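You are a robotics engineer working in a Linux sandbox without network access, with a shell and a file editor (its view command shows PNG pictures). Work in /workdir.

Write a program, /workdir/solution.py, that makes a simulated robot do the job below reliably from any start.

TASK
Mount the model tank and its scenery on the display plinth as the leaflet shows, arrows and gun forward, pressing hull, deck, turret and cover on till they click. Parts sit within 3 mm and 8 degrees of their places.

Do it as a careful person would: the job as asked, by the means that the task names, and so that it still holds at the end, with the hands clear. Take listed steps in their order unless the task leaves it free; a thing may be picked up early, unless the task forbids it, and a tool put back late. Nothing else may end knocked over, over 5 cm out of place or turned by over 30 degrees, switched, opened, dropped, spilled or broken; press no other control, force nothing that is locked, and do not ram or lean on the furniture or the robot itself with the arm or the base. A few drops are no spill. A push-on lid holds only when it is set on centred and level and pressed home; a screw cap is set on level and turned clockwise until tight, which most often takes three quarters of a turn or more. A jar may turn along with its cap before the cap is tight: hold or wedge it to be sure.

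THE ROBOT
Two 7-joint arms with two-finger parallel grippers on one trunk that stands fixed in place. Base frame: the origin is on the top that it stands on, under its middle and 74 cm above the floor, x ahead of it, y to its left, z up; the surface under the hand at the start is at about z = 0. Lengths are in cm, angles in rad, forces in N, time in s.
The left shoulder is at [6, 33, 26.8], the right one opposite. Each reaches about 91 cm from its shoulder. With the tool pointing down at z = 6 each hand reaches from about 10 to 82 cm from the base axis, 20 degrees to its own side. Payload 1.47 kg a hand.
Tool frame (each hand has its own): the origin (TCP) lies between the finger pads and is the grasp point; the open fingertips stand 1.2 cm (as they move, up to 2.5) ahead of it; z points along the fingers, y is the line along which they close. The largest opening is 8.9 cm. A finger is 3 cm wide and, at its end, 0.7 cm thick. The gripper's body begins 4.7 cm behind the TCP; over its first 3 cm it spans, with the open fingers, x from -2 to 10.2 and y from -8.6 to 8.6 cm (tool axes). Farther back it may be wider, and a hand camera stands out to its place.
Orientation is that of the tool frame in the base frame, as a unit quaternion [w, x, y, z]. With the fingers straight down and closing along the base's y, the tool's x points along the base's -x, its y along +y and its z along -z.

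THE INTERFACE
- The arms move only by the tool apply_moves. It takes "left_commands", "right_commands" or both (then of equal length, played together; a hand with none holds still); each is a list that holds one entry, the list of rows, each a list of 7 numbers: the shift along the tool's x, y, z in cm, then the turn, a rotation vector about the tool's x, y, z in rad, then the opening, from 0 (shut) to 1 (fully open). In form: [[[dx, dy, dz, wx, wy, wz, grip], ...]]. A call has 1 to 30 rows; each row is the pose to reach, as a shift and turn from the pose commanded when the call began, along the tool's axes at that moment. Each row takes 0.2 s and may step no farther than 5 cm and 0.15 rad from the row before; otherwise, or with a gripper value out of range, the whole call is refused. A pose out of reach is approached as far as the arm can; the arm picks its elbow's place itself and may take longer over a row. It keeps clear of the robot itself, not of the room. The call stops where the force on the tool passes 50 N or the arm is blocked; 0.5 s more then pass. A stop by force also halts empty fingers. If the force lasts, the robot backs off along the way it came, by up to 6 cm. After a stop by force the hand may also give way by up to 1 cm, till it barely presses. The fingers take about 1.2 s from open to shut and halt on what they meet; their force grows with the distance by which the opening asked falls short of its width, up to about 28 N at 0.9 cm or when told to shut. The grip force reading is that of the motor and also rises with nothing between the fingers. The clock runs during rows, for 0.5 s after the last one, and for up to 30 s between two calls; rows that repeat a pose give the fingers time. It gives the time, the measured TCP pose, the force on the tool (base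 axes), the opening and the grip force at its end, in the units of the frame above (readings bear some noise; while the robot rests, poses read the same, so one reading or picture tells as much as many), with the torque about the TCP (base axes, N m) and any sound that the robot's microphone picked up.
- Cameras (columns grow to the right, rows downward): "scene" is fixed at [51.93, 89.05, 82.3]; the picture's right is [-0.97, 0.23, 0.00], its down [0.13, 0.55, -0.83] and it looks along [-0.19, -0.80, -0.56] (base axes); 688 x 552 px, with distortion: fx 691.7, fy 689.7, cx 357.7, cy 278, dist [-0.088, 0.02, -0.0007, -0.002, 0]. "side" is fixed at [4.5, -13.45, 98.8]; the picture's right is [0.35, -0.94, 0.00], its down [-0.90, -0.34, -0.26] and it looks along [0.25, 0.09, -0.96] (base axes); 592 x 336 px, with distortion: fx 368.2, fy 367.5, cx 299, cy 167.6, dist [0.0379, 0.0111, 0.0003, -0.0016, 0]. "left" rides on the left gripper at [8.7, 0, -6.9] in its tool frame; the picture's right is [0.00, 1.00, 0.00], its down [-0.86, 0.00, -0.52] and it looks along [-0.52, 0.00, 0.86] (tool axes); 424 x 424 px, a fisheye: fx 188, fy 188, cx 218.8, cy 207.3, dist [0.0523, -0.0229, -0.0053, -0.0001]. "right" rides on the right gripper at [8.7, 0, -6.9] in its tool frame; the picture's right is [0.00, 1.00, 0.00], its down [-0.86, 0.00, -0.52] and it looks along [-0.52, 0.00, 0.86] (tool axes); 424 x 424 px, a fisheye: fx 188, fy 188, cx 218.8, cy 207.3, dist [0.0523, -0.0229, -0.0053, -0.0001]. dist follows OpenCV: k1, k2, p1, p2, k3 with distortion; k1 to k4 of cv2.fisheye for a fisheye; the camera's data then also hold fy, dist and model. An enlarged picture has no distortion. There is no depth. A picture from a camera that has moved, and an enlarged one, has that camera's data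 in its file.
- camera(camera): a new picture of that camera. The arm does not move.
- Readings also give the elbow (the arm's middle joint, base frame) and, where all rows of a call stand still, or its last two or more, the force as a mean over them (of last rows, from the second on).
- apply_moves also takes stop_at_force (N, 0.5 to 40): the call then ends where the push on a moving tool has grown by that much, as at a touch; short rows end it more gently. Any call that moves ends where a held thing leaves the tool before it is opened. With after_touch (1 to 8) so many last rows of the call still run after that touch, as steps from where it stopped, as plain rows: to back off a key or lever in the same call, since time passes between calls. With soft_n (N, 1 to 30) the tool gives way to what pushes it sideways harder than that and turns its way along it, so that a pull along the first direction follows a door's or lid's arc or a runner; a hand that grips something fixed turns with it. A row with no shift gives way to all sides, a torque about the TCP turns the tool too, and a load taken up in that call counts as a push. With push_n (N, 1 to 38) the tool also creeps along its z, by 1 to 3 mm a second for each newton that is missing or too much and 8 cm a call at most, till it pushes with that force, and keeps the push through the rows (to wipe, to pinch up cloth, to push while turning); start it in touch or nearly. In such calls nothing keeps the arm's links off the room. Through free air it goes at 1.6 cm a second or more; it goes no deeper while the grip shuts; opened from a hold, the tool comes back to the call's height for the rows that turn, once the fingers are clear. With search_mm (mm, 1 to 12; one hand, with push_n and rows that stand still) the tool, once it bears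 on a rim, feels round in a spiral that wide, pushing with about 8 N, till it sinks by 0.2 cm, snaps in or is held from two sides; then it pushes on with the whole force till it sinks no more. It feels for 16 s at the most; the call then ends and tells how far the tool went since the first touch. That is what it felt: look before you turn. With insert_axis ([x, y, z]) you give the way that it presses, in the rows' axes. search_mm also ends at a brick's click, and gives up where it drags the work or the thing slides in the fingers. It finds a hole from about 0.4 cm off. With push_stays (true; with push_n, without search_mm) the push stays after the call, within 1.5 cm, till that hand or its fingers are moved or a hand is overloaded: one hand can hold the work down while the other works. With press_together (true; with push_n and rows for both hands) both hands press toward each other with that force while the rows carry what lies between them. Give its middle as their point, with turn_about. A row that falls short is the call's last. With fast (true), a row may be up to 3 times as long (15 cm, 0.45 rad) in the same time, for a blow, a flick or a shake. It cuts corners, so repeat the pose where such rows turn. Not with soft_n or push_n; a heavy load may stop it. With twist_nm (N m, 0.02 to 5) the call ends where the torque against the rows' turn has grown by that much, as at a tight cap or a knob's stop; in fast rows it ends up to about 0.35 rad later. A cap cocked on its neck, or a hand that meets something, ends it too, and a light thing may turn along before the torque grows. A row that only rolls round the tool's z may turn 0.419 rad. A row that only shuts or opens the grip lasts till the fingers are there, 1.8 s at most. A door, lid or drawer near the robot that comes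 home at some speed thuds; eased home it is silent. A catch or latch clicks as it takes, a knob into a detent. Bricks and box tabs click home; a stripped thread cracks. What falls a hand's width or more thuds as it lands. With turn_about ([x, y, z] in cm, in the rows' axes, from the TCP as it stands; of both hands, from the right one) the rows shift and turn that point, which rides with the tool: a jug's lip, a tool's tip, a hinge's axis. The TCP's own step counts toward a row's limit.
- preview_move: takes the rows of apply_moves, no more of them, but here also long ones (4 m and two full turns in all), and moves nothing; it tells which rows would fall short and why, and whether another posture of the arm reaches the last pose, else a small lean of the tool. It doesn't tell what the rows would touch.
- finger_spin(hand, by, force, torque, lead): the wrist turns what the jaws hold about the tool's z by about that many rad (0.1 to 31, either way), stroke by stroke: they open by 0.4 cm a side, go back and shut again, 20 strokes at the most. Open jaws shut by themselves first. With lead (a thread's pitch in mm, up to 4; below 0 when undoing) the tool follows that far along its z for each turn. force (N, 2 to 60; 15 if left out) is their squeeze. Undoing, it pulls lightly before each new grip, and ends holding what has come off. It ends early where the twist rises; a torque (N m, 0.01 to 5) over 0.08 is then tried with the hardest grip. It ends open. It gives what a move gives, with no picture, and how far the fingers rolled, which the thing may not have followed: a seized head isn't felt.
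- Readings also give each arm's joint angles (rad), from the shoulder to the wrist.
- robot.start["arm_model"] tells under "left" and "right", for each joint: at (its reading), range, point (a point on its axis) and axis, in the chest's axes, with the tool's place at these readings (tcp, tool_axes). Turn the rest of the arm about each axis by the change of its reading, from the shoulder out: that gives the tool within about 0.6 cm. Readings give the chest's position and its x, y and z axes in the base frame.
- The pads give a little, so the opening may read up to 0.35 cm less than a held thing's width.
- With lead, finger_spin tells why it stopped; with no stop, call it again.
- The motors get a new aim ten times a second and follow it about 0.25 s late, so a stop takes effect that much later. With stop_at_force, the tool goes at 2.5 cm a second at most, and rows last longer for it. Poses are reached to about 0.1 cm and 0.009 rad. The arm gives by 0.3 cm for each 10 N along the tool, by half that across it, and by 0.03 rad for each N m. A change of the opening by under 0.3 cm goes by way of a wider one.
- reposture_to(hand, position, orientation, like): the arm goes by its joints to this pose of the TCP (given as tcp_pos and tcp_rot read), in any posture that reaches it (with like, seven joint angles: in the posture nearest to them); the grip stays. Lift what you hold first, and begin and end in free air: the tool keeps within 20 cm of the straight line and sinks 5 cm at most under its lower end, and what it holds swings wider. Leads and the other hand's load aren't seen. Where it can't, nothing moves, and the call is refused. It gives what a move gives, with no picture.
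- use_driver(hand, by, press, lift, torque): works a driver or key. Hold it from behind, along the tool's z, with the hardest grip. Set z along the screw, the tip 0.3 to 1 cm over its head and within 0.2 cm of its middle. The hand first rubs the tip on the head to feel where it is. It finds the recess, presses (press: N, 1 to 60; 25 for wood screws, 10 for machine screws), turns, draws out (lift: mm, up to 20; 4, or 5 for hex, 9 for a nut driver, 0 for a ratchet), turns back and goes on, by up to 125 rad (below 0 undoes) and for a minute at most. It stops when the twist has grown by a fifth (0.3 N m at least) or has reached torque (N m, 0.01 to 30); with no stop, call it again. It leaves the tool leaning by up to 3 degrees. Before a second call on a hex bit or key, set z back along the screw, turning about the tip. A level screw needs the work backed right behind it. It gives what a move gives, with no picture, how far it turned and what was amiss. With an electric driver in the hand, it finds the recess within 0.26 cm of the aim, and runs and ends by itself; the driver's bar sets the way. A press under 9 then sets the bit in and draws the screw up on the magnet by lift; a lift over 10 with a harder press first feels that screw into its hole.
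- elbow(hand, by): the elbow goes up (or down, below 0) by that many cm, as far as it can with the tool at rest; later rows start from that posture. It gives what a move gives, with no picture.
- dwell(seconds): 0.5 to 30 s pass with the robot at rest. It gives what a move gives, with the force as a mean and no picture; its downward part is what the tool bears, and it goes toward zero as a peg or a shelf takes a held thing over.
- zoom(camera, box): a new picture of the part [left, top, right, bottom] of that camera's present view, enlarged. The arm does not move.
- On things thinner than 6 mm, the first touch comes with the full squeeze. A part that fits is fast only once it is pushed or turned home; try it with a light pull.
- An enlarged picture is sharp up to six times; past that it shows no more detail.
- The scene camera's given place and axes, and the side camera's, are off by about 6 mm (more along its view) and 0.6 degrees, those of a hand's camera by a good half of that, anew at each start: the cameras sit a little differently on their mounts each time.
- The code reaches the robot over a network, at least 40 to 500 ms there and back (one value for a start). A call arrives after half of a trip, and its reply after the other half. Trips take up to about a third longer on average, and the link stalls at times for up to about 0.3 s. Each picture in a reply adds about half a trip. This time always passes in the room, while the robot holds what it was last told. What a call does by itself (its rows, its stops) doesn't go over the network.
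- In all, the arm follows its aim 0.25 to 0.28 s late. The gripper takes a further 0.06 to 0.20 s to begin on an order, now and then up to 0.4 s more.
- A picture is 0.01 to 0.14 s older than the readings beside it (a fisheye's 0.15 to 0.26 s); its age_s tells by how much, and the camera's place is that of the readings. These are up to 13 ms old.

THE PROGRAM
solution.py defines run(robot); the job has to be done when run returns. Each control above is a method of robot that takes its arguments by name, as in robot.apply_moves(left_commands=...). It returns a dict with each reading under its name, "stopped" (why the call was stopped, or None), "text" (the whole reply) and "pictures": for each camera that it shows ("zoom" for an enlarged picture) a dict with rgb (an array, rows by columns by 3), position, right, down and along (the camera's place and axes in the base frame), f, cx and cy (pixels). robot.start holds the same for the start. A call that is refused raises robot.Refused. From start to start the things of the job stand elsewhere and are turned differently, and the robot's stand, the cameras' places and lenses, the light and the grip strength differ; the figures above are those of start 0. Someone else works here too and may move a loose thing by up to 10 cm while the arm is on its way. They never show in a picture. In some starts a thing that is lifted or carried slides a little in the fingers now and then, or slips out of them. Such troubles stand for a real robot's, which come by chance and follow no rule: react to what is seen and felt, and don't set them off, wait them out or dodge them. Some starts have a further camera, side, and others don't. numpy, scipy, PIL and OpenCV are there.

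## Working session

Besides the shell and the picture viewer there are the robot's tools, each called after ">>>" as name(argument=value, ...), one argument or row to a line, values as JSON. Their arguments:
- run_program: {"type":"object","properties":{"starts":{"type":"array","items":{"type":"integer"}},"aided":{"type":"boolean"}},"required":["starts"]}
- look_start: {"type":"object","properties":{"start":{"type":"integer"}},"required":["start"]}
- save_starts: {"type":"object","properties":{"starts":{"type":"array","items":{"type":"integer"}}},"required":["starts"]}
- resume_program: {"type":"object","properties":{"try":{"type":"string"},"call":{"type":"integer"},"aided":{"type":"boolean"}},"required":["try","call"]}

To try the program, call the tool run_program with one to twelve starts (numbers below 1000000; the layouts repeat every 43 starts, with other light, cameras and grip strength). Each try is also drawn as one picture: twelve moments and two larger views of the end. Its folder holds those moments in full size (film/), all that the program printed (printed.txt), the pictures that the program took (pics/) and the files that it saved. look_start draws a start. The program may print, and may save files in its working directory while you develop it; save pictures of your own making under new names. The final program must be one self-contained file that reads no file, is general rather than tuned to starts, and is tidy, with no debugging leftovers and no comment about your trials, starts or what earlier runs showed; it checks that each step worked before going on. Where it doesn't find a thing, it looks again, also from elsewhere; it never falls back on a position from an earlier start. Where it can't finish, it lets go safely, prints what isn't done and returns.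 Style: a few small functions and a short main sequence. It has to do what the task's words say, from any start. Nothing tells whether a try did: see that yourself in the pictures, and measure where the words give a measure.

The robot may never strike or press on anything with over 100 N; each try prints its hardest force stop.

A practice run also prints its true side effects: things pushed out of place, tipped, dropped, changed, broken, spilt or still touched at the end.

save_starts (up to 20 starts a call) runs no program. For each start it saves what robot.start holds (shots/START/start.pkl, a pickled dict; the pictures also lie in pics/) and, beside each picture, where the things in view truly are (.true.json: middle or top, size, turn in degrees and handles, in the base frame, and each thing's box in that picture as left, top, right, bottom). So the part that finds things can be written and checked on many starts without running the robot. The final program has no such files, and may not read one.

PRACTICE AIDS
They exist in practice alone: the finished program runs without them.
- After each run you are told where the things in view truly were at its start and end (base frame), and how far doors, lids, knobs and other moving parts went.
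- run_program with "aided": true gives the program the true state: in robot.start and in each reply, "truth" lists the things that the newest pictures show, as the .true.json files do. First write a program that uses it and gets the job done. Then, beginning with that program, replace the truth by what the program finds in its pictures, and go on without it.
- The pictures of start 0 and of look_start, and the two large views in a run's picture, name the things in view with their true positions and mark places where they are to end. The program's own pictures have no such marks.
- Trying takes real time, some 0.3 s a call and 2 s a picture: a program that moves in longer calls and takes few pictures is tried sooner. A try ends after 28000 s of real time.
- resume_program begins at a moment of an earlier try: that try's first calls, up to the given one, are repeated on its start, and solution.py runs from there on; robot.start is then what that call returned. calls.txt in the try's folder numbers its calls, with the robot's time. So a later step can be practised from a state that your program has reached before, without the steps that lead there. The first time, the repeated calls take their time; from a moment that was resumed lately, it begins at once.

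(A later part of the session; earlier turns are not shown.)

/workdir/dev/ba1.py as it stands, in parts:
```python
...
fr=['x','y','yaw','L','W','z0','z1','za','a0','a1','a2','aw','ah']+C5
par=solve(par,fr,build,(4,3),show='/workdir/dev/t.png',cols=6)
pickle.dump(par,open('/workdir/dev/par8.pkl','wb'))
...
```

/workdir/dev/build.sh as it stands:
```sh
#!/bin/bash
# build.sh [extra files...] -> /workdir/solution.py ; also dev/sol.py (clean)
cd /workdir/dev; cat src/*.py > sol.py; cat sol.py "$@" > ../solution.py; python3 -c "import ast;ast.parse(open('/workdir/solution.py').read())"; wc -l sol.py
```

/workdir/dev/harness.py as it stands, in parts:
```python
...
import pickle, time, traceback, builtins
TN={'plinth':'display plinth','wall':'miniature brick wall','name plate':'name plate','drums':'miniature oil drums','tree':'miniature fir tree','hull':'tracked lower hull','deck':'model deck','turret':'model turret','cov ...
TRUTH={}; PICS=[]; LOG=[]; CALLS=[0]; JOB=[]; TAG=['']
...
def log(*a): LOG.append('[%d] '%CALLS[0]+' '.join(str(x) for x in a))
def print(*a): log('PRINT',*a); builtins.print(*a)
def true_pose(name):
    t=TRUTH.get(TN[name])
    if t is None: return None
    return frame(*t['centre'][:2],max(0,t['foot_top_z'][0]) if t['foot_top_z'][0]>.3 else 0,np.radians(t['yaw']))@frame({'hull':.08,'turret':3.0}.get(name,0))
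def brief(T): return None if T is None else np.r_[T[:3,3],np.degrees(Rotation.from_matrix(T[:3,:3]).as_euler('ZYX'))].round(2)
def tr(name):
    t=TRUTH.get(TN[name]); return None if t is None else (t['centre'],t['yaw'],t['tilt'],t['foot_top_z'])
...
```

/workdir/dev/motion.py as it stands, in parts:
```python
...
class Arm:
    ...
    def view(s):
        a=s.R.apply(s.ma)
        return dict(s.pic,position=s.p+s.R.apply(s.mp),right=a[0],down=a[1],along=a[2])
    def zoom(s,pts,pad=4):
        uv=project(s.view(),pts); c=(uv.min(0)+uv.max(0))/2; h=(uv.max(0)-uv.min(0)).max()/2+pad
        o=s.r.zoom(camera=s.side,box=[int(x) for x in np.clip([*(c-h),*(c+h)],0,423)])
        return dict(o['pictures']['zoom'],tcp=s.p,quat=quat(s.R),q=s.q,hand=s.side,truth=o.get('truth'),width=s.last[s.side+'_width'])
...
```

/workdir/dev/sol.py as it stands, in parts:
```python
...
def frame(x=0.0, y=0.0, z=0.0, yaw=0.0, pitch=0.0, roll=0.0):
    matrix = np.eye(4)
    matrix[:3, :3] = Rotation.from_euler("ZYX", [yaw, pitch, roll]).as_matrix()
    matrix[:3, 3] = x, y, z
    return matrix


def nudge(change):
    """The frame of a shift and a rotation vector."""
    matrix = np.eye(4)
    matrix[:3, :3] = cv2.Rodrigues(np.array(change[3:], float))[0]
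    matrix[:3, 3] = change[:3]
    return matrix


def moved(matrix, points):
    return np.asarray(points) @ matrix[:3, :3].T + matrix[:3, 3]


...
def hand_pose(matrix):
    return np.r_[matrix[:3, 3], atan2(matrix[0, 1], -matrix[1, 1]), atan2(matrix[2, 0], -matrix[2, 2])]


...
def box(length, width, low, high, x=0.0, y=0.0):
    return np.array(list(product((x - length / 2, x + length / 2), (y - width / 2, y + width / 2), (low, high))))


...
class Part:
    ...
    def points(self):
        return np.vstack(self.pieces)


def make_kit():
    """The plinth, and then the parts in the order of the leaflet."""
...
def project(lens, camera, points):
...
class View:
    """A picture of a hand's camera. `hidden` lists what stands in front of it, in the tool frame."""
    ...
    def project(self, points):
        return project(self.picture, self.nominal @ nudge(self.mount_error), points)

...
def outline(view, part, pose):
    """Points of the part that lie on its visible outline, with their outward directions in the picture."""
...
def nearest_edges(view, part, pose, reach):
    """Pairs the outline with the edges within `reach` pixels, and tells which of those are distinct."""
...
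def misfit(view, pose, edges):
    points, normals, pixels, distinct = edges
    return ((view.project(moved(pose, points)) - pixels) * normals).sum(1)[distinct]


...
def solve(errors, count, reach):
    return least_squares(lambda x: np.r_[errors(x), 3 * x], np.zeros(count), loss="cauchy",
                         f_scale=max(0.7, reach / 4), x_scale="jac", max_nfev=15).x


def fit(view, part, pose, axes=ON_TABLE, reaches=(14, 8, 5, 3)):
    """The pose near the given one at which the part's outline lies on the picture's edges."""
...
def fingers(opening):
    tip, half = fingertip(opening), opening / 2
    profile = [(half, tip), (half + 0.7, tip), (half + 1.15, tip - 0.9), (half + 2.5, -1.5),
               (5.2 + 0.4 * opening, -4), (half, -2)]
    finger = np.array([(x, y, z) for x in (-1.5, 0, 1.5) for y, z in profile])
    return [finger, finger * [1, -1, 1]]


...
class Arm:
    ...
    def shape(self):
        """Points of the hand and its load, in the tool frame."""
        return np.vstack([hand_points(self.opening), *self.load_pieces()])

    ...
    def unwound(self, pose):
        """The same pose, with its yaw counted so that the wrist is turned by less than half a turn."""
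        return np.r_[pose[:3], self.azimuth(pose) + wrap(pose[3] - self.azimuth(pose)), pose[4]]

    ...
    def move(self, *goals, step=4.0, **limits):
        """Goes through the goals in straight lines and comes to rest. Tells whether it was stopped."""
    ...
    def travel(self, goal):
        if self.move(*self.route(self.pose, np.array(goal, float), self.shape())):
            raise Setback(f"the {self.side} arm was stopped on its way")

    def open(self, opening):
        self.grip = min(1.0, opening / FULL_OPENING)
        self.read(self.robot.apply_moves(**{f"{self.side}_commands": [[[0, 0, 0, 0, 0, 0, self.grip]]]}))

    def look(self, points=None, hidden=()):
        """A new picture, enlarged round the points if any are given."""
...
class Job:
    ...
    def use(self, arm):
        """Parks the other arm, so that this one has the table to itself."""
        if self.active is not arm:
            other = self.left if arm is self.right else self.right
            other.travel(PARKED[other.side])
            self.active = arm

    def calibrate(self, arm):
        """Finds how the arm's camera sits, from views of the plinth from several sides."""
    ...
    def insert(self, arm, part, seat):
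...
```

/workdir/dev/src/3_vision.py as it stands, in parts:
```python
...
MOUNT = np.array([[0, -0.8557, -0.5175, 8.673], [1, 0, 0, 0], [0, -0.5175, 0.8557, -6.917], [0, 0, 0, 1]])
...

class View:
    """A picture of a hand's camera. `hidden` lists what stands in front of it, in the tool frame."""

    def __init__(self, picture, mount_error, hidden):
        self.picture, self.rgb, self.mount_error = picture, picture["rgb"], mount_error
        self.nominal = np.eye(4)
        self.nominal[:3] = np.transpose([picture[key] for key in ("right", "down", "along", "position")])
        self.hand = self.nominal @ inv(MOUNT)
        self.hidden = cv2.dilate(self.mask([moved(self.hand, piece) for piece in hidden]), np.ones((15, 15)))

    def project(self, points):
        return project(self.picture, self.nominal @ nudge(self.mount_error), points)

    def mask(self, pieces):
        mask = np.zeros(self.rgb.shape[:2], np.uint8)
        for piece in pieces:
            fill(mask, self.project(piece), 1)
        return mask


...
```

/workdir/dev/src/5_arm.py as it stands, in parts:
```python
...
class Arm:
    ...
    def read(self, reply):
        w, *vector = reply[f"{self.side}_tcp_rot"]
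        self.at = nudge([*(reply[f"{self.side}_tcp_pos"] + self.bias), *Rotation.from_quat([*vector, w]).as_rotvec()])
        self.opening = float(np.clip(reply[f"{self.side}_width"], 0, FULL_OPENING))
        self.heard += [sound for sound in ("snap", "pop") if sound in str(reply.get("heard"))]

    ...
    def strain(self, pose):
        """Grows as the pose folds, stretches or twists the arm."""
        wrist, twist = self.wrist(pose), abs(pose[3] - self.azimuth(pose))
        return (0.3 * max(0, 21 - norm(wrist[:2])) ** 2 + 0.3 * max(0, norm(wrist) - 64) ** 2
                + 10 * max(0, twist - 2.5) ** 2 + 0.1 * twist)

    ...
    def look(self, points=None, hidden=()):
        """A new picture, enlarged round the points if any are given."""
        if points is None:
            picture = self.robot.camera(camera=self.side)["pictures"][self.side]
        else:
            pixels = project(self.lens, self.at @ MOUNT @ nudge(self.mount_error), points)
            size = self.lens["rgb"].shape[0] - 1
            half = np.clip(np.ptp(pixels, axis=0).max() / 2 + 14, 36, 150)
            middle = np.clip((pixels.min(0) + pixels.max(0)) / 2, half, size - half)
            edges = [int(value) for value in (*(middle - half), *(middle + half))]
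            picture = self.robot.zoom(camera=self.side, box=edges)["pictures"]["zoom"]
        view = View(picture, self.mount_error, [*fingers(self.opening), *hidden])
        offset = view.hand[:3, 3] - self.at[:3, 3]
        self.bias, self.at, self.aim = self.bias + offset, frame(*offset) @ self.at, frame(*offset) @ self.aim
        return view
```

```bash
cd /workdir; cut -c1-170 runs/024*/log.txt | head -120
```

```text
[9] ===== wall t 27.8
[20] calibrated right [-0.01  -0.012 -0.505  0.003  0.004 -0.001] [ 15.2  -11.2    0.   155.31   0.     0.  ] ([15.2, -11.3, 1.2], 155.0, 0, [0.0, 2.4]) bias [0.051 0.043
[24] plan right pick [ 42.4   -27.4     3.223  -1.047   0.   ]
[28] measure wall [ 42.43 -27.33   0.   -59.9 ] err [-0.05  0.06  0.1 ] sup 0.87
[34]   settle [ 42.431 -27.326   3.223] err [0.027 0.064 0.02 ]
[36] feel wall [ 0.09 -0.05  1.21] tilt 0 w 0.73 q [-0.483, 0.103, 0.616, 2.618, -0.133, 0.443, 1.293]
[39] measure plinth [ 15.23 -11.19   0.   155.14] err [ 0.02 -0.11  0.14] sup 0.77
[42] feel wall [ 0.01 -0.05  1.23] tilt 0 w 0.66 q [0.384, -0.632, 0.667, 3.06, 0.599, 0.695, 0.897]
[44]   settle [ 20.987 -15.736   5.282] err [-0.003 -0.027  0.079]
[45]    right [ 20.88 -15.75   4.5 ] F [0.1, 0.5, -0.3] w 0.66 stopped in row 21 (right hand): the force on the tool changed by as mu  
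[48] DONE wall ('off', [0.04, -0.07, 0.0, 180.0], 'tilt', 0)
[48] ===== name plate t 104.4
[51] plan right pick [ 46.4   -36.4     3.213   0.873   0.   ]
[54] measure name plate [  46.39  -36.37    0.   -129.75] err [-0.02 -0.03  0.25] sup 0.81
[58]   settle [ 46.387 -36.368   3.213] err [-0.044 -0.012  0.074]
[60] feel name plate [0.03 0.04 0.99] tilt 0 w 0.49 q [0.707, 0.244, -0.757, 2.478, 0.36, 0.511, -1.23]
[63] measure plinth [ 15.22 -11.22   0.   155.47] err [ 0.01 -0.08  0.47] sup 0.91
[66] feel name plate [0.01 0.04 0.9 ] tilt 0 w 0.46 q [0.874, -0.379, 0.037, 2.969, 0.023, 0.55, 1.318]
[69]   settle [ 22.226 -12.435   5.338] err [ 0.04  -0.006 -0.03 ]
[70]    right [ 22.17 -12.54   4.98] F [-0.5, -0.4, -0.5] w 0.46 stopped in row 10 (right hand): the force on the tool changed by as mu  
[73]   settle [ 22.226 -12.435   5.338] err [-0.03   0.034  0.03 ]
[74]    right [ 22.27 -12.46   5.03] F [0.0, -0.1, 0.6] w 0.46 stopped in row 10 (right hand): the force on the tool changed by as mu  
[76]   settle [ 22.296 -12.435   5.338] err [ 0.01   0.004 -0.02 ]
[77]    right [ 22.21 -12.44   5.03] F [0.3, -0.2, 1.8] w 0.46 stopped in row 11 (right hand): the force on the tool changed by as mu  
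[79]   settle [ 22.167 -12.381   5.338] err [ 0.009 -0.01  -0.04 ]
[80]    right [ 22.16 -12.39   5.05] F [-0.2, -1.3, 0.0] w 0.46 stopped in row 10 (right hand): the force on the tool changed by as mu  
[82]   settle [ 22.234 -12.524   5.338] err [ 0.022 -0.027  0.01 ]
[83]    right [ 22.16 -12.54   4.6 ] F [0.5, 0.0, 1.2] w 0.46 stopped in row 20 (right hand): the force on the tool changed by as mu  
[86] DONE name plate ('off', [0.01, 0.02, 0.0, -0.0], 'tilt', 0)
[86] ===== drums t 170.7
[89] plan right pick [30.8   -1.8    3.61   1.588 -0.384]
[92] measure drums [30.81 -1.79  0.   90.83] err [ 0.01 -0.01 -0.17] sup 0.83
[96]   settle [30.814 -1.786  3.61 ] err [ 0.022  0.02  -0.017]
[98] feel drums [ 0.03 -0.    0.87] tilt 0 w 0.83 q [1.326, 0.344, -0.333, 2.213, -0.12, 0.929, -0.504]
[101] measure plinth [ 15.25 -11.26   0.   154.62] err [-0.03 -0.06 -0.38] sup 0.79
[104] feel drums [0.04 0.   0.78] tilt 0 w 0.83 q [1.461, -0.391, -0.206, 2.993, 0.595, 0.564, 1.197]
[107]   settle [ 8.601 -6.665  5.643] err [ 0.044 -0.089 -0.008]
[108]    right [ 8.58 -6.69  5.62] F [-0.1, 0.3, 0.3] w 0.83 stopped in row 2 (right hand): the force on the tool changed by as muc  
[112]   settle [ 8.601 -6.665  5.643] err [-0.056  0.031 -0.018]
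[113]    right [ 8.6  -6.65  5.61] F [0.2, 0.2, 1.0] w 0.83 stopped in row 3 (right hand): the force on the tool changed by as muc  
[115]   settle [ 8.671 -6.665  5.643] err [-0.036 -0.009 -0.008]
[116]    right [ 8.57 -6.66  5.62] F [-0.1, -0.2, 0.2] w 0.83 stopped in row 5 (right hand): the force on the tool changed by as muc  
[118]   settle [ 8.542 -6.611  5.643] err [ 0.013 -0.023  0.002]
[119]    right [ 8.44 -6.57  5.63] F [0.6, -0.8, -0.2] w 0.83 stopped in row 3 (right hand): the force on the tool changed by as muc  
[123]   settle [ 8.608 -6.755  5.643] err [ 0.067  0.011 -0.018]
[124]    right [ 8.5  -6.76  5.61] F [-0.9, -0.1, 0.4] w 0.83 stopped in row 4 (right hand): the force on the tool changed by as muc  
[126]   settle [ 8.661 -6.586  5.643] err [-0.036 -0.028  0.002]
[127]    right [ 8.56 -6.58  5.63] F [-0.5, -0.5, 1.2] w 0.83 stopped in row 4 (right hand): the force on the tool changed by as muc  
[131]   settle [ 8.492 -6.684  5.643] err [0.013 0.05  0.002]
[132]    right [ 8.45 -6.61  5.63] F [0.1, 0.1, -0.3] w 0.83 stopped in row 2 (right hand): the force on the tool changed by as muc  
[136]   settle [ 8.702 -6.73   5.643] err [ 0.003 -0.004 -0.008]
[137]    right [ 8.71 -6.63  5.63] F [-0.6, 0.0, -0.1] w 0.83 stopped in row 6 (right hand): the force on the tool changed by as muc  
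[141]   settle [ 8.567 -6.54   5.643] err [ 0.038 -0.054 -0.008]
[142]    right [ 8.54 -6.58  5.62] F [-1.0, -0.7, 0.9] w 0.83 stopped in row 3 (right hand): the force on the tool changed by as muc  
[144]   settle [ 8.536 -6.79   5.643] err [-0.021 -0.005 -0.028]
[145]    right [ 8.46 -6.78  5.59] F [-0.2, -0.3, 0.6] w 0.83 stopped in row 4 (right hand): the force on the tool changed by as muc  
[147]   settle [ 8.741 -6.614  5.643] err [ 0.014  0.01  -0.008]
[148]    right [ 8.7  -6.57  5.62] F [-0.9, -0.2, 0.6] w 0.83 stopped in row 3 (right hand): the force on the tool changed by as muc  
[152]   settle [ 8.453 -6.604  5.643] err [-0.008  0.04   0.012]
[153]    right [ 8.38 -6.56  5.63] F [-0.8, -0.4, 1.2] w 0.83 stopped in row 4 (right hand): the force on the tool changed by as muc  
[156]   settle [ 8.673 -6.819  5.643] err [-0.018 -0.005 -0.008]
[157]    right [ 8.59 -6.82  5.62] F [-0.6, -0.4, 2.3] w 0.83 stopped in row 4 (right hand): the force on the tool changed by as muc  
[159] MOVED display plinth [15.1, -11.3, 1.2] 155.0 -> [15.1, -11.1, 1.2] 155.0 0
[160]   settle [ 8.654 -6.494  5.643] err [ 0.011 -0.021 -0.018]
[161]    right [ 8.61 -6.5   5.6 ] F [0.3, -0.4, 1.8] w 0.83 stopped in row 4 (right hand): the force on the tool changed by as muc  
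[163]   settle [ 8.436 -6.761  5.643] err [0.019 0.006 0.092]
[164]    right [ 8.4  -6.73  5.62] F [0.9, -0.5, 0.9] w 0.83 stopped in row 2 (right hand): the force on the tool changed by as muc  
[166] MOVED display plinth [15.0, -11.2, 1.2] 155.0 -> [15.2, -11.2, 1.2] 155.0 0
[166]   settle [ 8.796 -6.708  5.643] err [0.029 0.034 0.012]
[167]    right [ 8.76 -6.66  5.64] F [-1.4, -0.3, 0.8] w 0.83 stopped in row 3 (right hand): the force on the tool changed by as muc  
[168] PRINT the drums did not go into its seat
[170] GAVE UP drums ('off', [-0.3, -0.07, 0.0, -177.0], 'tilt', 21)
[170] ===== tree t 288.9
[173] plan right pick [29.2   -8.9    3.199  0.611  0.   ]
[176] measure tree [29.19 -8.84  0.   65.  ] err [0.05 0.04 0.  ] sup 0.48
[181]   settle [29.186 -8.839  3.199] err [-0.028 -0.001  0.007]
[183] feel tree [-0.12  0.08  2.1 ] tilt 0 w 1.94 q [1.468, -0.01, -0.667, 2.737, -0.01, 0.414, 0.202]
[186] measure plinth [ 15.11 -11.01   0.   154.98] err [ 0.16 -0.13 -0.02] sup 0.79
[189] feel tree [-0.01  0.03  2.1 ] tilt 0 w 1.94 q [1.74, -0.485, -0.29, 3.033, -0.244, 0.586, 0.548]
[192]   settle [ 7.209 -8.79   5.246] err [0.042 0.012 0.055]
[193]    right [ 7.19 -8.8   5.01] F [0.1, -0.4, 0.5] w 1.94 stopped in row 9 (right hand): the force on the tool changed by as muc  
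[195]   settle [ 7.209 -8.79   5.246] err [0.012 0.032 0.015]
[196]    right [ 7.19 -8.77  5.  ] F [0.1, -0.3, 0.6] w 1.94 stopped in row 8 (right hand): the force on the tool changed by as muc  
[200]   settle [ 7.279 -8.79   5.246] err [ 0.022 -0.018  0.065]
[201]    right [ 7.15 -8.86  4.99] F [-0.8, -0.8, -1.1] w 1.94 stopped in row 7 (right hand): the force on the tool changed by as muc  
[203]   settle [ 7.15  -8.736  5.246] err [-0.019 -0.002  0.065]
[204]    right [ 7.18 -8.77  5.02] F [0.8, -0.9, 0.1] w 1.94 stopped in row 8 (right hand): the force on the tool changed by as muc  
[208]   settle [ 7.216 -8.88   5.246] err [-0.046 -0.048  0.015]
[209]    right [ 7.14 -8.87  4.97] F [0.9, -0.4, 0.3] w 1.94 stopped in row 10 (right hand): the force on the tool changed by as mu  
[213]   settle [ 7.269 -8.711  5.246] err [-0.029 -0.037  0.045]
[214]    right [ 7.24 -8.72  5.  ] F [0.0, 0.7, 0.3] w 1.94 stopped in row 9 (right hand): the force on the tool changed by as muc  
[216]   settle [ 7.1   -8.809  5.246] err [ 0.01  -0.028  0.045]
[217]    right [ 7.14 -8.89  4.98] F [-1.1, 0.2, 0.3] w 1.94 stopped in row 9 (right hand): the force on the tool changed by as muc  
[220]   settle [ 7.31  -8.854  5.246] err [ 0.     0.017 -0.025]
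[221]    right [ 7.26 -8.83  4.51] F [-0.4, 0.1, 1.1] w 1.94 stopped in row 20 (right hand): the force on the tool changed by as mu  
[224] DONE tree ('off', [0.03, -0.05, 0.0, -60.0], 'tilt', 0)
[224] ===== hull t 377.3
[227] preview right right hand would fall short: row 9 (row 9: joint 4, 7 at its end (1 is at the shoulder); short by 4.2 cm and 0.0 rad; another posture of the arm reach
[227] plan right pick [ 24.668 -32.358   3.239  -2.583   0.209]
[231] measure hull [ 24.59 -32.33   0.    32.39] err [-0.05  0.06  0.39] sup 0.68
[237]   settle [ 24.589 -32.335   3.239] err [ 0.007 -0.033 -0.007]
[239] feel hull [0.08 0.01 0.9 ] tilt 0 w 4.08 q [0.195, -0.412, -0.119, 3.075, -0.223, 0.672, 2.862]
[242] measure plinth [ 15.14 -11.12   0.   154.97] err [-0.05 -0.   -0.03] sup 0.94
[245] feel hull [0.19 0.06 0.82] tilt 0 w 4.08 q [1.187, -0.471, 0.201, 3.009, -0.187, 0.656, 1.951]
[247]   settle [ 14.302 -10.724   5.872] err [-0.013 -0.036  0.007]
[248] MOVED miniature oil drums [8.8, -6.7, 2.5] -23.0 -> [8.5, -6.7, 2.4] -24.0 20
[248]    right [ 14.3  -10.79   5.03] F [-0.3, -1.1, -1.7] w 4.08 stopped in row 18 (right hand): the force on the tool changed by as mu HEARD snap 
[251] DONE hull ('off', [0.08, 0.07, 0.0, -0.0], 'tilt', 0)
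[251] ===== deck t 429.3
[254] plan right pick [ 37.1   -25.6     2.873  -1.623   0.   ]
[258] measure deck [ 37.08 -25.47   0.    86.58] err [ 0.13  0.02 -0.42] sup 0.83
[262]   settle [ 37.084 -25.469   2.873] err [-0.041 -0.005  0.041]
[264] feel deck [-0.11  0.04  0.46] tilt 0 w 3.97 q [0.841, -0.049, -0.621, 2.787, -0.079, 0.396, 1.925]
[267] measure plinth [ 14.97 -11.09   0.   155.  ] err [ 0.03 -0.    0.  ] sup 0.87
[270] feel deck [-0.03  0.08  0.46] tilt 1 w 3.97 q [1.391, -0.571, -0.23, 3.037, -0.195, 0.668, 1.785]
[271]   settle [ 14.218 -10.734   6.734] err [ 0.027 -0.023  0.07 ]
[272]    right [ 14.15 -10.8    6.21] F [-0.8, -0.8, 0.4] w 3.97 stopped in row 14 (right hand): the force on the tool changed by as mu HEARD snap 
[275] DONE deck ('off', [-0.09, 0.02, 0.03, -0.0], 'tilt', 0)
[275] ===== turret t 474.4
[278] plan right pick [ 41.628 -15.762   2.919   1.169   0.   ]
```

```bash
cd /workdir; sed -n '121,200p' runs/024*/log.txt | sed 's/stopped in row/r/; s/(right hand): the force on the tool changed by as m[a-z]*//' | cut -c1-150 | head -40; tail -1 runs/024*/log.txt
cat > dev/off.py <<'E'
import sys,pickle,glob; sys.path.insert(0,'/workdir/dev')
from sol import *
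np.set_printoptions(precision=3,suppress=True,linewidth=200)
TN={'plinth':'display plinth','wall':'miniature brick wall','name plate':'name plate','drums':'miniature oil drums','tree':'miniature fir tree','hull':'tracked lower hull','deck':'model deck','turret':'model turret','cover':'clear display cover'}
KIT={p.name:p for p in make_kit()}
def load(run):
    f=glob.glob('/workdir/runs/%03d_*/views.pkl'%run)
    if not f: return []
    V=pickle.load(open(f[0],'rb'))
    for v in V: v['run']=run; v['start']=int(f[0].split('start')[1].split('/')[0])
    return V
def mkview(v,err=None,load=True):
    p=dict(v['pic'],rgb=cv2.imdecode(v['pic']['rgb'],-1))
    hid=[moved(v['hold'],q) for q in KIT[v['load']].pieces] if load and v['load'] and v['load']!='cover' else []
    return View(p,v['err'] if err is None else err,[*fingers(v['opening']),*hid])
def true_pose(v,name):
    t=v['truth'].get(TN[name])
    if t is None: return None
    return frame(*t['centre'][:2],t['foot_top_z'][0] if t['foot_top_z'][0]>.3 else 0,np.radians(t['yaw']))@frame({'hull':.08,'turret':3.0}.get(name,0))
def brief(T): return np.r_[T[:3,3],np.degrees(Rotation.from_matrix(T[:3,:3]).as_euler('ZYX'))].round(3)
def draw(view,items=(),text='',sc=1.0,gain=1.2):
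    im=cv2.resize(np.clip(view.rgb[...,::-1]*gain,0,255).astype(np.uint8),None,fx=sc,fy=sc,interpolation=cv2.INTER_CUBIC if sc>1 else cv2.INTER_AREA)
    for part,pose in items:
        pts,n=outline(view,part,pose)
        for q in view.project(moved(pose,pts))[::2]: cv2.circle(im,tuple(np.round(((q+.5)*sc-.5)*16).astype(int).tolist()),10,(255,0,255),-1,cv2.LINE_AA,4)
    cv2.putText(im,text,(3,13),0,.45,(0,255,255))
    return im
def sheet(ims,cols,out='/workdir/dev/t.png'):
    ims=list(ims); h=max(i.shape[0] for i in ims); w=max(i.shape[1] for i in ims)
    ims=[cv2.copyMakeBorder(i,0,h-i.shape[0],0,w-i.shape[1],0) for i in ims]
    while len(ims)%cols: ims.append(ims[0]*0)
    cv2.imwrite(out,np.vstack([np.hstack(ims[i:i+cols]) for i in range(0,len(ims),cols)]))
E
cat > dev/a1.py <<'E'
from off import *
V=load(24); P=KIT['plinth']; ims=[]
for v in V:
    if 'calibrate' in v['stack'] or ('_measure' in v['stack'] and v['load']):
        w=mkview(v); p=fit(w,P,true_pose(v,'plinth')); e=nearest_edges(w,P,p,3); r=misfit(w,p,e)
        print(v['call'],v['load'],brief(p)[[0,1,3]],'hand',hand_pose(w.hand),'f',w.picture['f'],'res %.2f'%np.median(abs(r)),len(r))
        ims.append(draw(w,[(P,p)],str(v['call']),.9))
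    if v['call'] in(104,): ims.append(draw(mkview(v),sc=.9))
sheet(ims,5)
E
cd dev; python3 a1.py
```

```text
[281] measure turret [  41.8   -15.58    0.   -112.65] err [-0.23  0.09  0.35] sup 0.72
[287]   settle [ 41.799 -15.58    2.919] err [ 0.038 -0.031 -0.035]
[289] feel turret [-2.8  -0.08  0.67] tilt 0 w 3.45 q [2.15, -1.049, -1.7, 2.403, -1.285, 1.11, 0.134]
[292] measure plinth [ 14.95 -11.13   0.   154.68] err [-0.01 -0.08 -0.32] sup 0.91
[295] feel turret [-2.81 -0.02  0.65] tilt 0 w 3.45 q [1.873, -0.763, -0.82, 2.99, -0.728, 0.878, 2.178]
[298]   settle [ 14.377 -10.863   7.394] err [-0.048  0.046  0.014]
[299]    right [ 14.35 -10.84   7.17] F [0.5, -1.0, 0.9] w 3.45 r 8   
[301]   settle [ 14.377 -10.863   7.394] err [-0.008  0.046 -0.006]
[302]    right [ 14.37 -10.97   6.9 ] F [0.1, -0.7, 1.7] w 3.45 r 13   
[303]    right [ 14.37 -10.87   6.8 ] F [-1.2, -0.4, 1.0] w 3.45 r 6  HEARD snap 
[306] DONE turret ('off', [0.13, 0.06, 0.0, -0.0], 'tilt', 0)
[306] ===== cover t 525.2
[309] plan right pick [29.2   21.3    5.12   2.496  0.   ]
[312] measure cover [ 29.11  21.52   0.   143.87] err [ 0.2  -0.12  0.87] sup 0.58
[316]   settle [29.111 21.519  5.12 ] err [ 0.036 -0.018  0.006]
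[318] feel cover [-0.12  0.06  2.93] tilt 0 w 5.79 q [1.475, 0.654, -0.361, 1.698, 0.297, 0.843, -1.527]
[321] measure plinth [ 14.9  -11.03   0.   154.8 ] err [ 0.04 -0.07 -0.2 ] sup 0.84
[324] feel cover [-0.28 -0.04  2.88] tilt 0 w 5.79 q [1.431, -0.604, -0.321, 3.03, -0.274, 0.703, 1.82]
[325]   settle [ 14.876 -11.016   7.205] err [-0.037  0.027 -0.077]
[326]    right [ 14.93 -11.04   7.04] F [-0.1, 0.1, -1.9] w 5.79 r 5   
[330]   settle [ 14.876 -11.016   7.205] err [0.053 0.077 0.053]
[331]    right [ 14.88 -10.97   6.95] F [0.0, 0.5, 0.5] w 5.79 r 9   
[335]   settle [ 14.946 -11.016   7.205] err [ 0.043  0.027 -0.027]
[336]    right [ 14.85 -11.07   6.97] F [0.8, 0.6, -0.6] w 5.79 r 8   
[340]   settle [ 14.817 -10.962   7.205] err [-0.018  0.053  0.013]
[341]    right [ 14.81 -11.02   6.94] F [0.0, -0.3, -0.2] w 5.79 r 9   
[345]   settle [ 14.884 -11.106   7.205] err [-0.044  0.047  0.023]
[346]    right [ 14.84 -10.97   6.93] F [-0.4, -0.1, -0.2] w 5.79 r 9   
[350]   settle [ 14.937 -10.937   7.205] err [-0.007 -0.052  0.023]
[351]    right [ 14.86 -10.97   6.94] F [0.6, -0.5, 0.1] w 5.79 r 10   
[354]   settle [ 14.767 -11.035   7.205] err [-0.038 -0.004  0.053]
[355]    right [ 14.76 -10.94   6.98] F [-1.0, -0.3, 0.3] w 5.79 r 8   
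[359]   settle [ 14.977 -11.081   7.205] err [0.012 0.002 0.043]
[360]    right [ 14.98 -11.03   6.95] F [-0.5, -0.3, 0.9] w 5.79 r 8   
[364]   settle [ 14.842 -10.891   7.205] err [-0.083 -0.048  0.013]
[365]    right [ 14.75 -10.89   6.93] F [-0.3, -0.6, 0.8] w 5.79 r 7   
[367]   settle [ 14.811 -11.141   7.205] err [-0.012  0.032 -0.007]
[368]    right [ 14.77 -11.1    7.  ] F [-0.2, 0.4, -0.3] w 5.79 r 7   
[372]   settle [ 15.017 -10.965   7.205] err [-0.028  0.056  0.043]
[373]    right [ 14.96 -11.04   7.01] F [-0.7, 0.2, -0.9] w 5.79 r 7   
[397] END real 408 cpu 3 pics 54
12 None [ 15.203 -11.208 155.245] hand [ 18.086 -11.125  11.199  -2.821   0.003] f 274.0 res 0.37 206
14 None [ 15.189 -11.23  155.007] hand [ 18.202 -14.297  19.849   2.194   0.007] f 340.3 res 0.37 125
16 None [ 15.216 -11.198 155.329] hand [ 15.091 -14.313  10.776   1.113   0.003] f 217.7 res 0.12 181
18 None [ 15.217 -11.164 154.914] hand [ 12.297 -11.411  19.865   0.094  -0.004] f 364.2 res 0.37 154
20 None [ 15.201 -11.204 155.381] hand [15.351 -8.227 11.098 -1.187 -0.003] f 276.3 res 0.23 210
39 wall [ 15.228 -11.195 155.144] hand [ 21.159 -15.613  10.456  -0.438   0.003] f 451.6 res 0.39 72
63 name plate [ 15.224 -11.218 155.472] hand [ 22.072 -12.505  10.567  -0.434  -0.002] f 445.3 res 0.21 100
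101 drums [ 15.249 -11.259 154.617] hand [ 8.557 -6.636 11.106 -0.431 -0.387] f 98.8 res 0.64 214
186 tree [ 15.11  -11.012 154.983] hand [ 7.272 -9.067 10.459  1.13   0.006] f 235.7 res 0.40 156
242 hull [ 15.143 -11.116 154.968] hand [ 14.242 -10.569  10.609  -0.444   0.21 ] f 318.6 res 0.11 93
267 deck [ 14.971 -11.085 155.002] hand [ 14.447 -10.782  10.271  -0.437   0.   ] f 287.6 res 0.17 89
292 turret [ 14.947 -11.133 154.685] hand [ 14.433 -10.867   9.88   -0.436  -0.007] f 286.0 res 0.39 140
321 cover [ 14.895 -11.026 154.801] hand [ 14.924 -11.083  12.5    -0.439   0.004] f 334.4 res 0.13 206
```

View /workdir/dev/t.png

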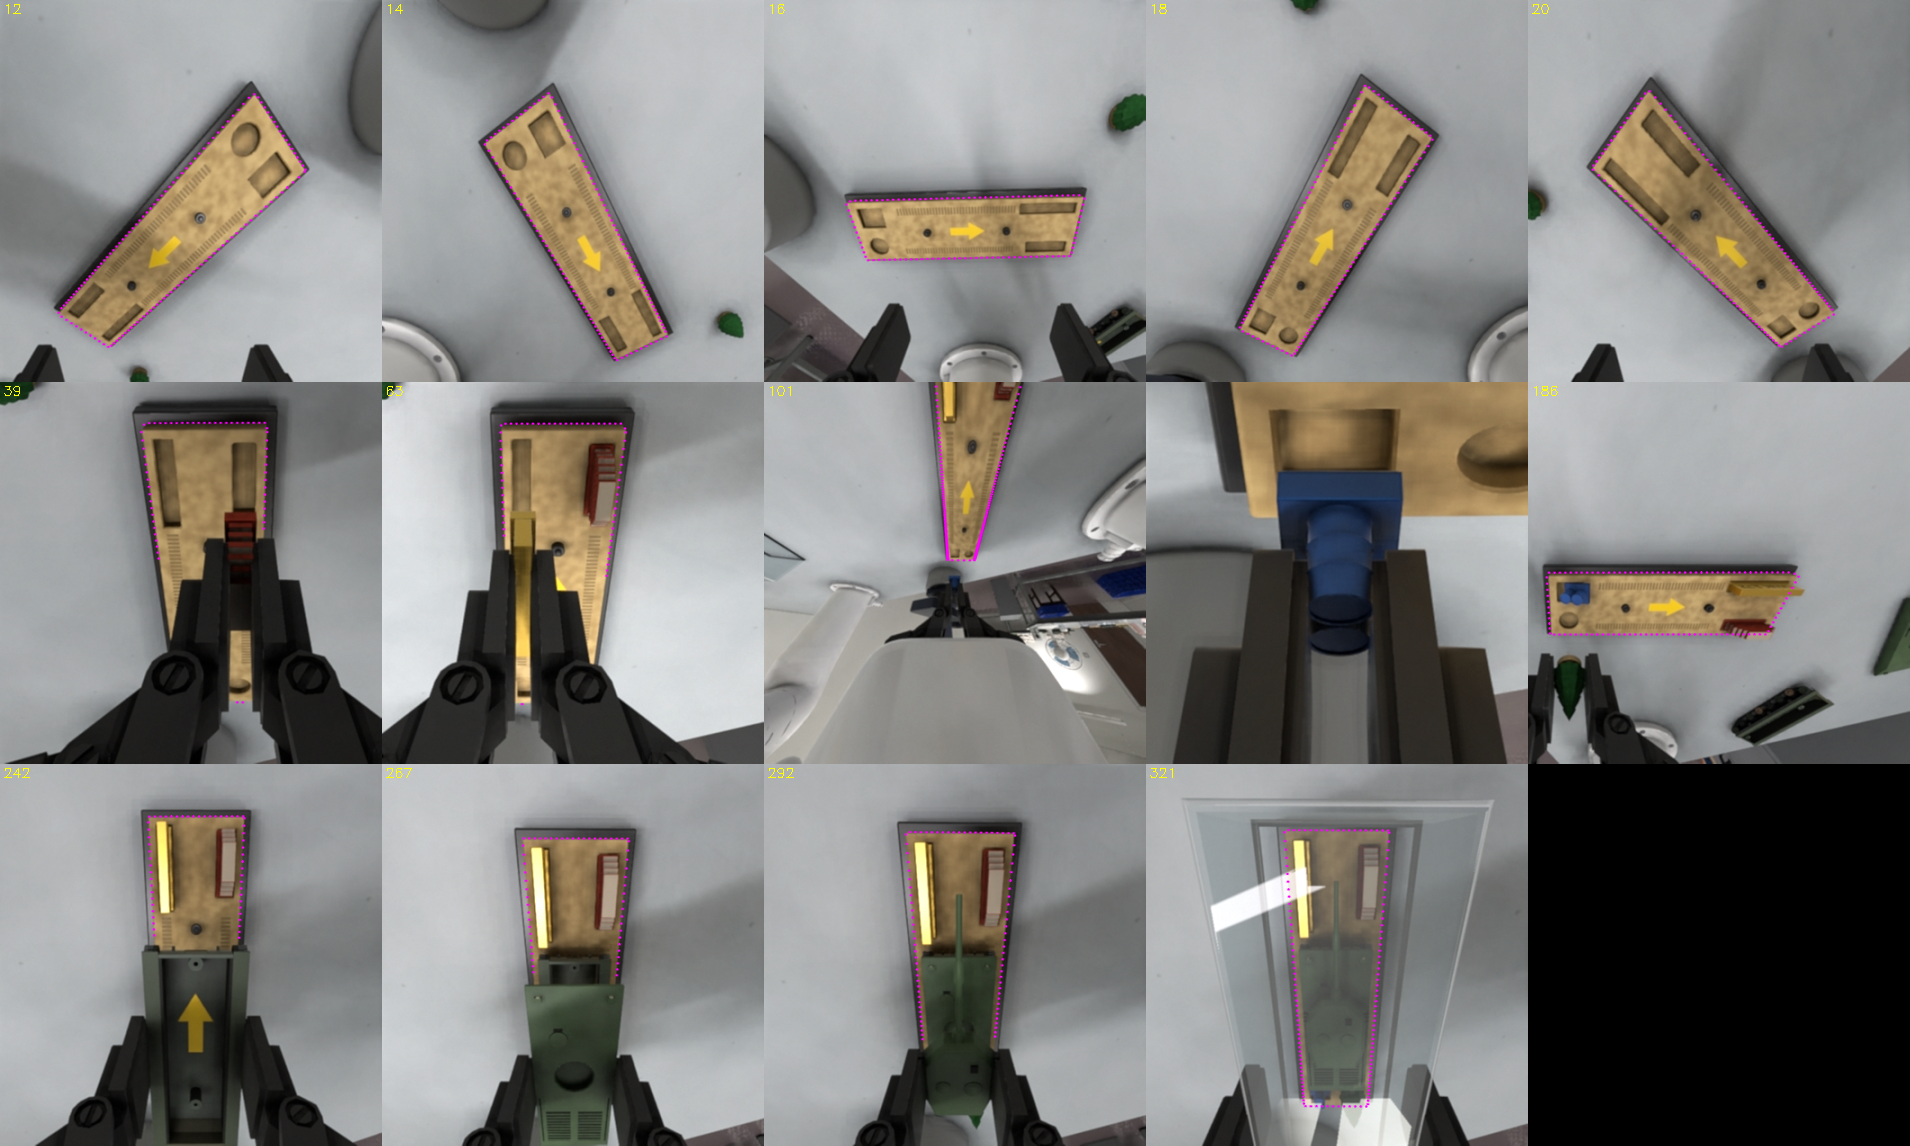

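```bash
cd /workdir/dev; cat > x1.py <<'E'

def _run(robot):
    job=Job(robot); job.use(job.right); a=job.right; P=job.plinth; P.pose=true_pose('plinth')
    job.calibrate(a)
    g=a.unwound(np.r_[P.pose[:2,3],11,np.radians(tr('plinth')[1]-180),0]); a.travel(g)
    for d in [(0,0,0,.3,0),(0,0,0,-.3,0),(2,0,0,0,0),(-2,0,0,0,0),(0,2,0,0,0),(0,-2,0,0,0),(0,0,2,0,0),(0,0,-2,0,0),(0,0,0,.3,0),(0,0,0,-.3,0),(0,0,2,0,0),(0,0,-2,0,0),None,None]:
        if d: a.move(g+d,g)
        else: robot.dwell(seconds=2)
        b=a.at.copy()
        v=a.look(moved(P.pose,P.points)); p=fit(v,P,P.pose)
        log(d,brief(p)[[0,1,3]],'hand',(hand_pose(v.hand)-g),'bias',a.bias,'rot',Rotation.from_matrix((inv(b)@v.hand)[:3,:3]).as_rotvec())
    log([k for k in robot.dwell(seconds=1)])
E
./build.sh harness.py stub.py x1.py
```

```text
596 sol.py
```

>>> run_program(
  starts=[0],
  aided=true,
)

```text
start 0: the program ran to its end; ended at 69 s after 43 calls; force stops 0; side effects: none; picture: runs/025_start0/film.png
truly, at the start (base frame, cm): display plinth middle [29.6, -13.4, 1.2], turned -180.0 degrees; miniature brick wall middle [33.8, 7.0, 1.2], turned -139.0 degrees; name plate middle [43.3, -4.6, 1.0], turned -153.0 degrees; miniature fir tree middle [48.4, -7.3, 2.1], turned 88.0 degrees; miniature oil drums middle [19.9, -2.7, 0.9], turned -32.0 degrees; tracked lower hull middle [8.2, -18.5, 0.9], turned 90.0 degrees; model deck middle [22.1, -27.9, 0.5], turned -56.0 degrees; model turret middle [43.6, -27.7, 0.7], turned 40.0 degrees; clear display cover middle [18.4, 11.4, 2.9], turned -53.0 degrees; display case leaflet middle [64.4, -8.6, 13.3], turned -89.0 degrees; toy tank carton middle [67.0, 29.1, 15.0], turned -92.0 degrees
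truly, at the end (base frame, cm): display plinth middle [29.6, -13.4, 1.2], turned -180.0 degrees; miniature brick wall middle [33.8, 7.0, 1.2], turned -139.0 degrees; name plate middle [43.3, -4.6, 1.0], turned -153.0 degrees; miniature fir tree middle [48.4, -7.3, 2.1], turned 88.0 degrees; miniature oil drums middle [19.9, -2.7, 0.9], turned -32.0 degrees; tracked lower hull middle [8.2, -18.5, 0.9], turned 90.0 degrees; model deck middle [22.1, -27.9, 0.5], turned -56.0 degrees; model turret middle [43.6, -27.7, 0.7], turned 40.0 degrees; clear display cover middle [18.4, 11.4, 2.9], turned -53.0 degrees; toy tank chassis middle [28.5, 62.5, 3.0], turned -90.0 degrees; display case leaflet middle [64.4, -8.6, 13.3], turned -89.0 degrees; toy turret middle [27.0, 45.1, 1.0], turned -95.0 degrees; turret roof middle [36.6, 45.1, 0.8], turned -84.0 degrees; commander figure middle [45.0, 46.0, 1.7], turned -90.0 degrees
```

```bash
cd /workdir; cut -c1-400 runs/025*/log.txt
```

```text
[13] calibrated right [ 0.271  0.03   0.684  0.006 -0.024  0.05 ] [ 29.58 -13.41   0.   177.36   0.     0.  ] ([29.6, -13.4, 1.2], -180.0, 0, [0.0, 2.4]) bias [-0.062 -0.013  0.003]
[16] (0, 0, 0, 0.3, 0) [ 29.55 -13.24 177.31] hand [-0.023 -0.013 -0.047  0.001 -0.   ] bias [-0.084 -0.022 -0.007] rot [ 0.001 -0.    -0.001]
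[18] (0, 0, 0, -0.3, 0) [ 29.56 -13.24 177.29] hand [-0.002  0.026 -0.027  0.003  0.   ] bias [-0.083 -0.024 -0.007] rot [ 0.002  0.    -0.001]
[20] (2, 0, 0, 0, 0) [ 29.58 -13.23 177.31] hand [ 0.007 -0.009  0.022  0.003  0.   ] bias [-0.063 -0.019 -0.008] rot [ 0.002  0.    -0.001]
[22] (-2, 0, 0, 0, 0) [ 29.58 -13.23 177.28] hand [ 0.087 -0.053 -0.026  0.003 -0.   ] bias [-0.044 -0.042 -0.046] rot [ 0.002 -0.    -0.001]
[24] (0, 2, 0, 0, 0) [ 29.55 -13.23 177.3 ] hand [-0.054  0.058  0.005  0.003 -0.   ] bias [-0.085 -0.022 -0.015] rot [ 0.002 -0.    -0.001]
[26] (0, -2, 0, 0, 0) [ 29.58 -13.25 177.31] hand [-0.018  0.064  0.017 -0.004  0.001] bias [-0.058 -0.045 -0.013] rot [ 0.002  0.001 -0.002]
[28] (0, 0, 2, 0, 0) [ 29.58 -13.25 177.31] hand [ 0.012  0.015  0.038 -0.004  0.001] bias [-0.059 -0.035 -0.002] rot [ 0.002  0.001 -0.002]
[30] (0, 0, -2, 0, 0) [ 29.58 -13.22 177.29] hand [-0.006  0.009 -0.026  0.005  0.002] bias [-0.066 -0.011 -0.036] rot [ 0.003  0.    -0.001]
[32] (0, 0, 0, 0.3, 0) [ 29.58 -13.23 177.3 ] hand [-0.028 -0.022  0.017  0.003  0.002] bias [-0.069 -0.012 -0.023] rot [ 0.002 -0.    -0.001]
[34] (0, 0, 0, -0.3, 0) [ 29.58 -13.23 177.3 ] hand [ 0.017 -0.007  0.011  0.001  0.003] bias [-0.064 -0.016 -0.029] rot [ 0.002  0.001 -0.002]
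[36] (0, 0, 2, 0, 0) [ 29.56 -13.25 177.3 ] hand [ 0.026 -0.087  0.05   0.001  0.003] bias [-0.064 -0.027 -0.01 ] rot [ 0.002  0.001 -0.001]
[38] (0, 0, -2, 0, 0) [ 29.57 -13.22 177.28] hand [ 0.06  -0.006  0.006  0.002 -0.003] bias [-0.071 -0.015 -0.004] rot [ 0.002  0.001 -0.002]
[40] None [ 29.58 -13.24 177.32] hand [ 0.06  -0.016 -0.003  0.002 -0.003] bias [-0.071 -0.026 -0.013] rot [ 0.002  0.001 -0.002]
[42] None [ 29.57 -13.24 177.3 ] hand [ 0.06  -0.016 -0.003  0.001 -0.003] bias [-0.071 -0.026 -0.013] rot [ 0.002  0.001 -0.002]
[43] ['stopped', 'text', 'time_s', 'left_tcp_pos', 'left_tcp_rot', 'left_force', 'left_mean force', 'left_torque', 'left_width', 'left_finger_force', 'left_joint angles', 'left_elbow', 'right_tcp_pos', 'right_tcp_rot', 'right_force', 'right_mean force', 'right_torque', 'right_width', 'right_finger_force', 'right_joint angles', 'right_elbow', 'chest position', 'chest axes', 'truth', 'pictures']
[43] END real 37 cpu 1 pics 19
```

```bash
cd /workdir/dev; cat > a2.py <<'E'
from off import *
P=KIT['plinth']
for run in (24,25):
    V=load(run); V=[v for v in V if 'calibrate' in v['stack']]+([V[-1]] if run==25 else [v for v in V if v['call'] in(39,)])
    W=[mkview(v,np.zeros(6)) for v in V]; E=[]; t=true_pose(V[0],'plinth')
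    for w in W:
        p=fit(w,P,t,reaches=(24,14,8)); 
        for r in (5,3):
            e=nearest_edges(w,P,p,r); x=solve(lambda x:misfit(w,p@nudge(x),e),6,r); p=p@nudge(x)
        E.append(e); print(brief(inv(t)@p),hand_pose(w.hand),w.picture['f'],w.picture['cx'],w.picture['cy'],np.median(abs(misfit(w,p,e))).round(2))
    raw=[dict(w.picture) for w in W]
    for free in ([],[9],[10],[11,12],[13],[14,15],[9,10,11,12,13,14,15]):
        idx=list(range(9))+free
        def res(y):
            x=np.zeros(16); x[idx]=y; out=[]
            for w,e,r in zip(W,E,raw):
                w.mount_error=x[3:9]; w.picture=dict(r,f=r['f']*(1+x[9]),cx=r['cx']+x[11],cy=r['cy']+x[12])
                out.append(misfit(w,t@frame(x[0],x[1],x[10],x[2],x[14],x[15]),e)+x[13])
            return np.concatenate(out)
        o=least_squares(res,np.zeros(len(idx)),loss='cauchy',f_scale=.7,x_scale='jac')
        print(free,o.x,np.median(abs(o.fun)).round(3))
E
python3 a2.py
```

```text
[-0.251 -0.265 -0.314 -0.213  1.205 -1.194] [ 18.086 -11.125  11.199  -2.821   0.003] 274.0 170.4 332.1 0.12
[-0.345  0.16   0.194  0.475  2.408  2.379] [ 18.202 -14.297  19.849   2.194   0.007] 340.3 240.0 406.9 0.1
[ 0.093  0.245 -0.457  0.106 -0.301  0.33 ] [ 15.091 -14.313  10.776   1.113   0.003] 217.7 240.5 296.7 0.07
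[ 0.472  0.023  0.037 -0.227 -2.25   2.775] [ 12.297 -11.411  19.865   0.094  -0.004] 364.2 194.4 391.7 0.16
[ 0.276 -0.365 -0.245  0.25  -0.793 -1.326] [15.351 -8.227 11.098 -1.187 -0.003] 276.3 205.7 330.7 0.15
[ 0.325 -0.221 -0.214 -0.069 -0.718 -1.855] [ 21.159 -15.613  10.456  -0.438   0.003] 451.6 267.7 121.8 0.09
[] [ 0.022 -0.096  0.001 -0.036  0.057 -0.412  0.008  0.005  0.003] 0.392
[9] [ 0.044 -0.104 -0.002  0.055  0.264 -0.927  0.019  0.     0.004  0.036] 0.311
[10] [ 0.027 -0.101  0.001 -0.029 -0.4    0.346  0.008  0.005  0.003 -0.885] 0.39
[11, 12] [ 0.02  -0.091  0.01  -0.292  0.009 -0.432  0.007  0.01  -0.003 -3.062 -0.375] 0.338
[13] [ 0.044 -0.093  0.003 -0.014  0.002 -0.575  0.003  0.004  0.001  0.67 ] 0.305
[14, 15] [ 0.024 -0.094  0.002 -0.028  0.053 -0.414  0.008  0.005  0.002 -0.003  0.001] 0.393
[9, 10, 11, 12, 13, 14, 15] [ 0.023 -0.068  0.007 -0.16   1.683 -3.482  0.011  0.006 -0.001  0.02   3.153 -1.973 -1.289  0.424 -0.001  0.012] 0.219
[-0.023  0.213  0.475  0.45   0.531 -1.248] [ 29.466 -10.507  11.083  -1.638   0.   ] 223.7 220.6 297.3 0.12
[-0.125  0.002  0.844  0.733 -1.95  -1.074] [ 26.658 -13.339  19.931  -0.434  -0.004] 356.8 249.1 389.6 0.1
[-0.048 -0.244  0.76   0.451 -0.917  0.529] [ 26.7   -16.318  10.888   0.682   0.004] 231.7 197.2 351.5 0.09
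[ 0.137 -0.23   0.846  0.832  1.083  2.151] [ 29.618 -16.277  20.006   1.814   0.004] 348.4 200.8 367.8 0.07
[0.257 0.056 0.797 0.723 2.292 1.257] [ 32.658 -13.433  10.973   3.035   0.001] 216.7 241.9 339.8 0.13
[-0.217  0.017  0.763  0.475 -1.311  2.878] [ 29.639 -13.426  10.997   0.001  -0.003] 289.7 211.2 283.4 0.09
[] [ 0.028 -0.009 -0.006  0.139  0.041  0.673  0.007 -0.007  0.014] 0.331
[9] [ 0.032 -0.017 -0.004  0.144  0.133  0.519  0.013 -0.007  0.011  0.016] 0.227
[10] [ 0.028 -0.009 -0.006  0.141  0.131  0.523  0.007 -0.007  0.014  0.175] 0.334
[11, 12] [ 0.021 -0.01  -0.009  0.221 -0.028  0.706  0.008 -0.007  0.015  1.181 -1.217] 0.339
[13] [ 0.027 -0.017 -0.003  0.083  0.055  0.585  0.006 -0.003  0.012  0.528] 0.28
[14, 15] [ 0.027  0.016 -0.006  0.129  0.031  0.672  0.006 -0.006  0.014  0.001  0.02 ] 0.342
[9, 10, 11, 12, 13, 14, 15] [ 0.031  0.018  0.    -0.01   0.98  -0.893  0.004 -0.002  0.011 -0.     1.678 -1.162  1.196  0.595 -0.001  0.022] 0.259
```

```bash
cd /workdir/dev; python3 - <<'E'
s=open('src/5_arm.py').read()
old=s[s.index("            pixels = project(self.lens, self.at"):s.index("            picture = self.robot.zoom(")]
new='''            edges = zoom_box(self.lens, self.at @ MOUNT @ nudge(self.mount_error), points)
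'''
s=s.replace(old,new)
open('src/5_arm.py','w').write(s)
s=open('src/3_vision.py').read()
s=s.replace('''class View:''','''def zoom_box(lens, camera, points):
    """The box in the fisheye picture whose enlargement, which is free of distortion, shows the points."""
    rays = np.clip(project(dict(f=1, cx=0, cy=0), camera, points), (-1.6, -1.4), (1.6, 0.8))
    middle, half = (rays.min(0) + rays.max(0)) / 2, max(0.19, np.ptp(rays, axis=0).max() / 2 + 0.08)
    square = np.array([[(middle[0] + x, middle[1] + y, 1) for x in (-half, half)] for y in (-half, half)])
    corners = project(lens, np.eye(4), square)
    edges = corners[:, 0, 0].max(), corners[0, :, 1].max(), corners[:, 1, 0].min(), corners[1, :, 1].min()
    return [int(edge) for edge in np.clip(np.add(edges, (-2, -2, 3, 3)), 0, lens["rgb"].shape[0] - 1)]


class View:''')
open('src/3_vision.py','w').write(s)
E
cat > x1.py <<'E'

def _run(robot):
    job=Job(robot); job.use(job.right); a=job.right; P=job.plinth; P.pose=true_pose('plinth')
    c=P.pose[:2,3]; az=atan2(*(c-a.base)[::-1])
    def calibrate(g,pts):
        a.travel(g); v=a.look(moved(P.pose,pts)); log(g,zoom_box(a.lens,a.at@MOUNT,moved(P.pose,pts)),v.picture['f'],v.picture['cx'],v.picture['cy'],v.rgb.shape)
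    for tw,back,side,z in [(2.4,2,0,10),(1.6,9,0,10),(.8,4,8,14),(.8,4,-8,14),(0,1,0,10),(0,7,0,24),(-.8,4,8,14),(-.8,4,-8,14),(-1.6,9,0,10),(-2.4,2,0,10)]:
        y=az+tw; calibrate(np.r_[moved(frame(*c,0,y),(-back,side,z)),y,0],P.points)
    py=np.radians(tr('plinth')[1])
    for x,y,yaw,tilt,z,cx in [(-7,1.7,0,0,10.5,-4),(8,-1.3,0,0,10.5,6),(8,1.3,pi/2,0,10.5,6),(8,1.3,-pi/2,0,10.5,6),(-7,1.7,pi,0,10.5,-6),(0,0,pi,0,10.5,-6),(6,0,0,.5,10.5,6),(8,0,0,0,6,7)]:
        g=a.unwound(np.r_[moved(P.pose,(x,y,z)),py+yaw,tilt])
        if a.strain(g)<2.5: calibrate(g,box(2*(9.65-abs(cx)),5.3,1,1.8,x=cx))
E
./build.sh harness.py stub.py x1.py
```

```text
602 sol.py
```

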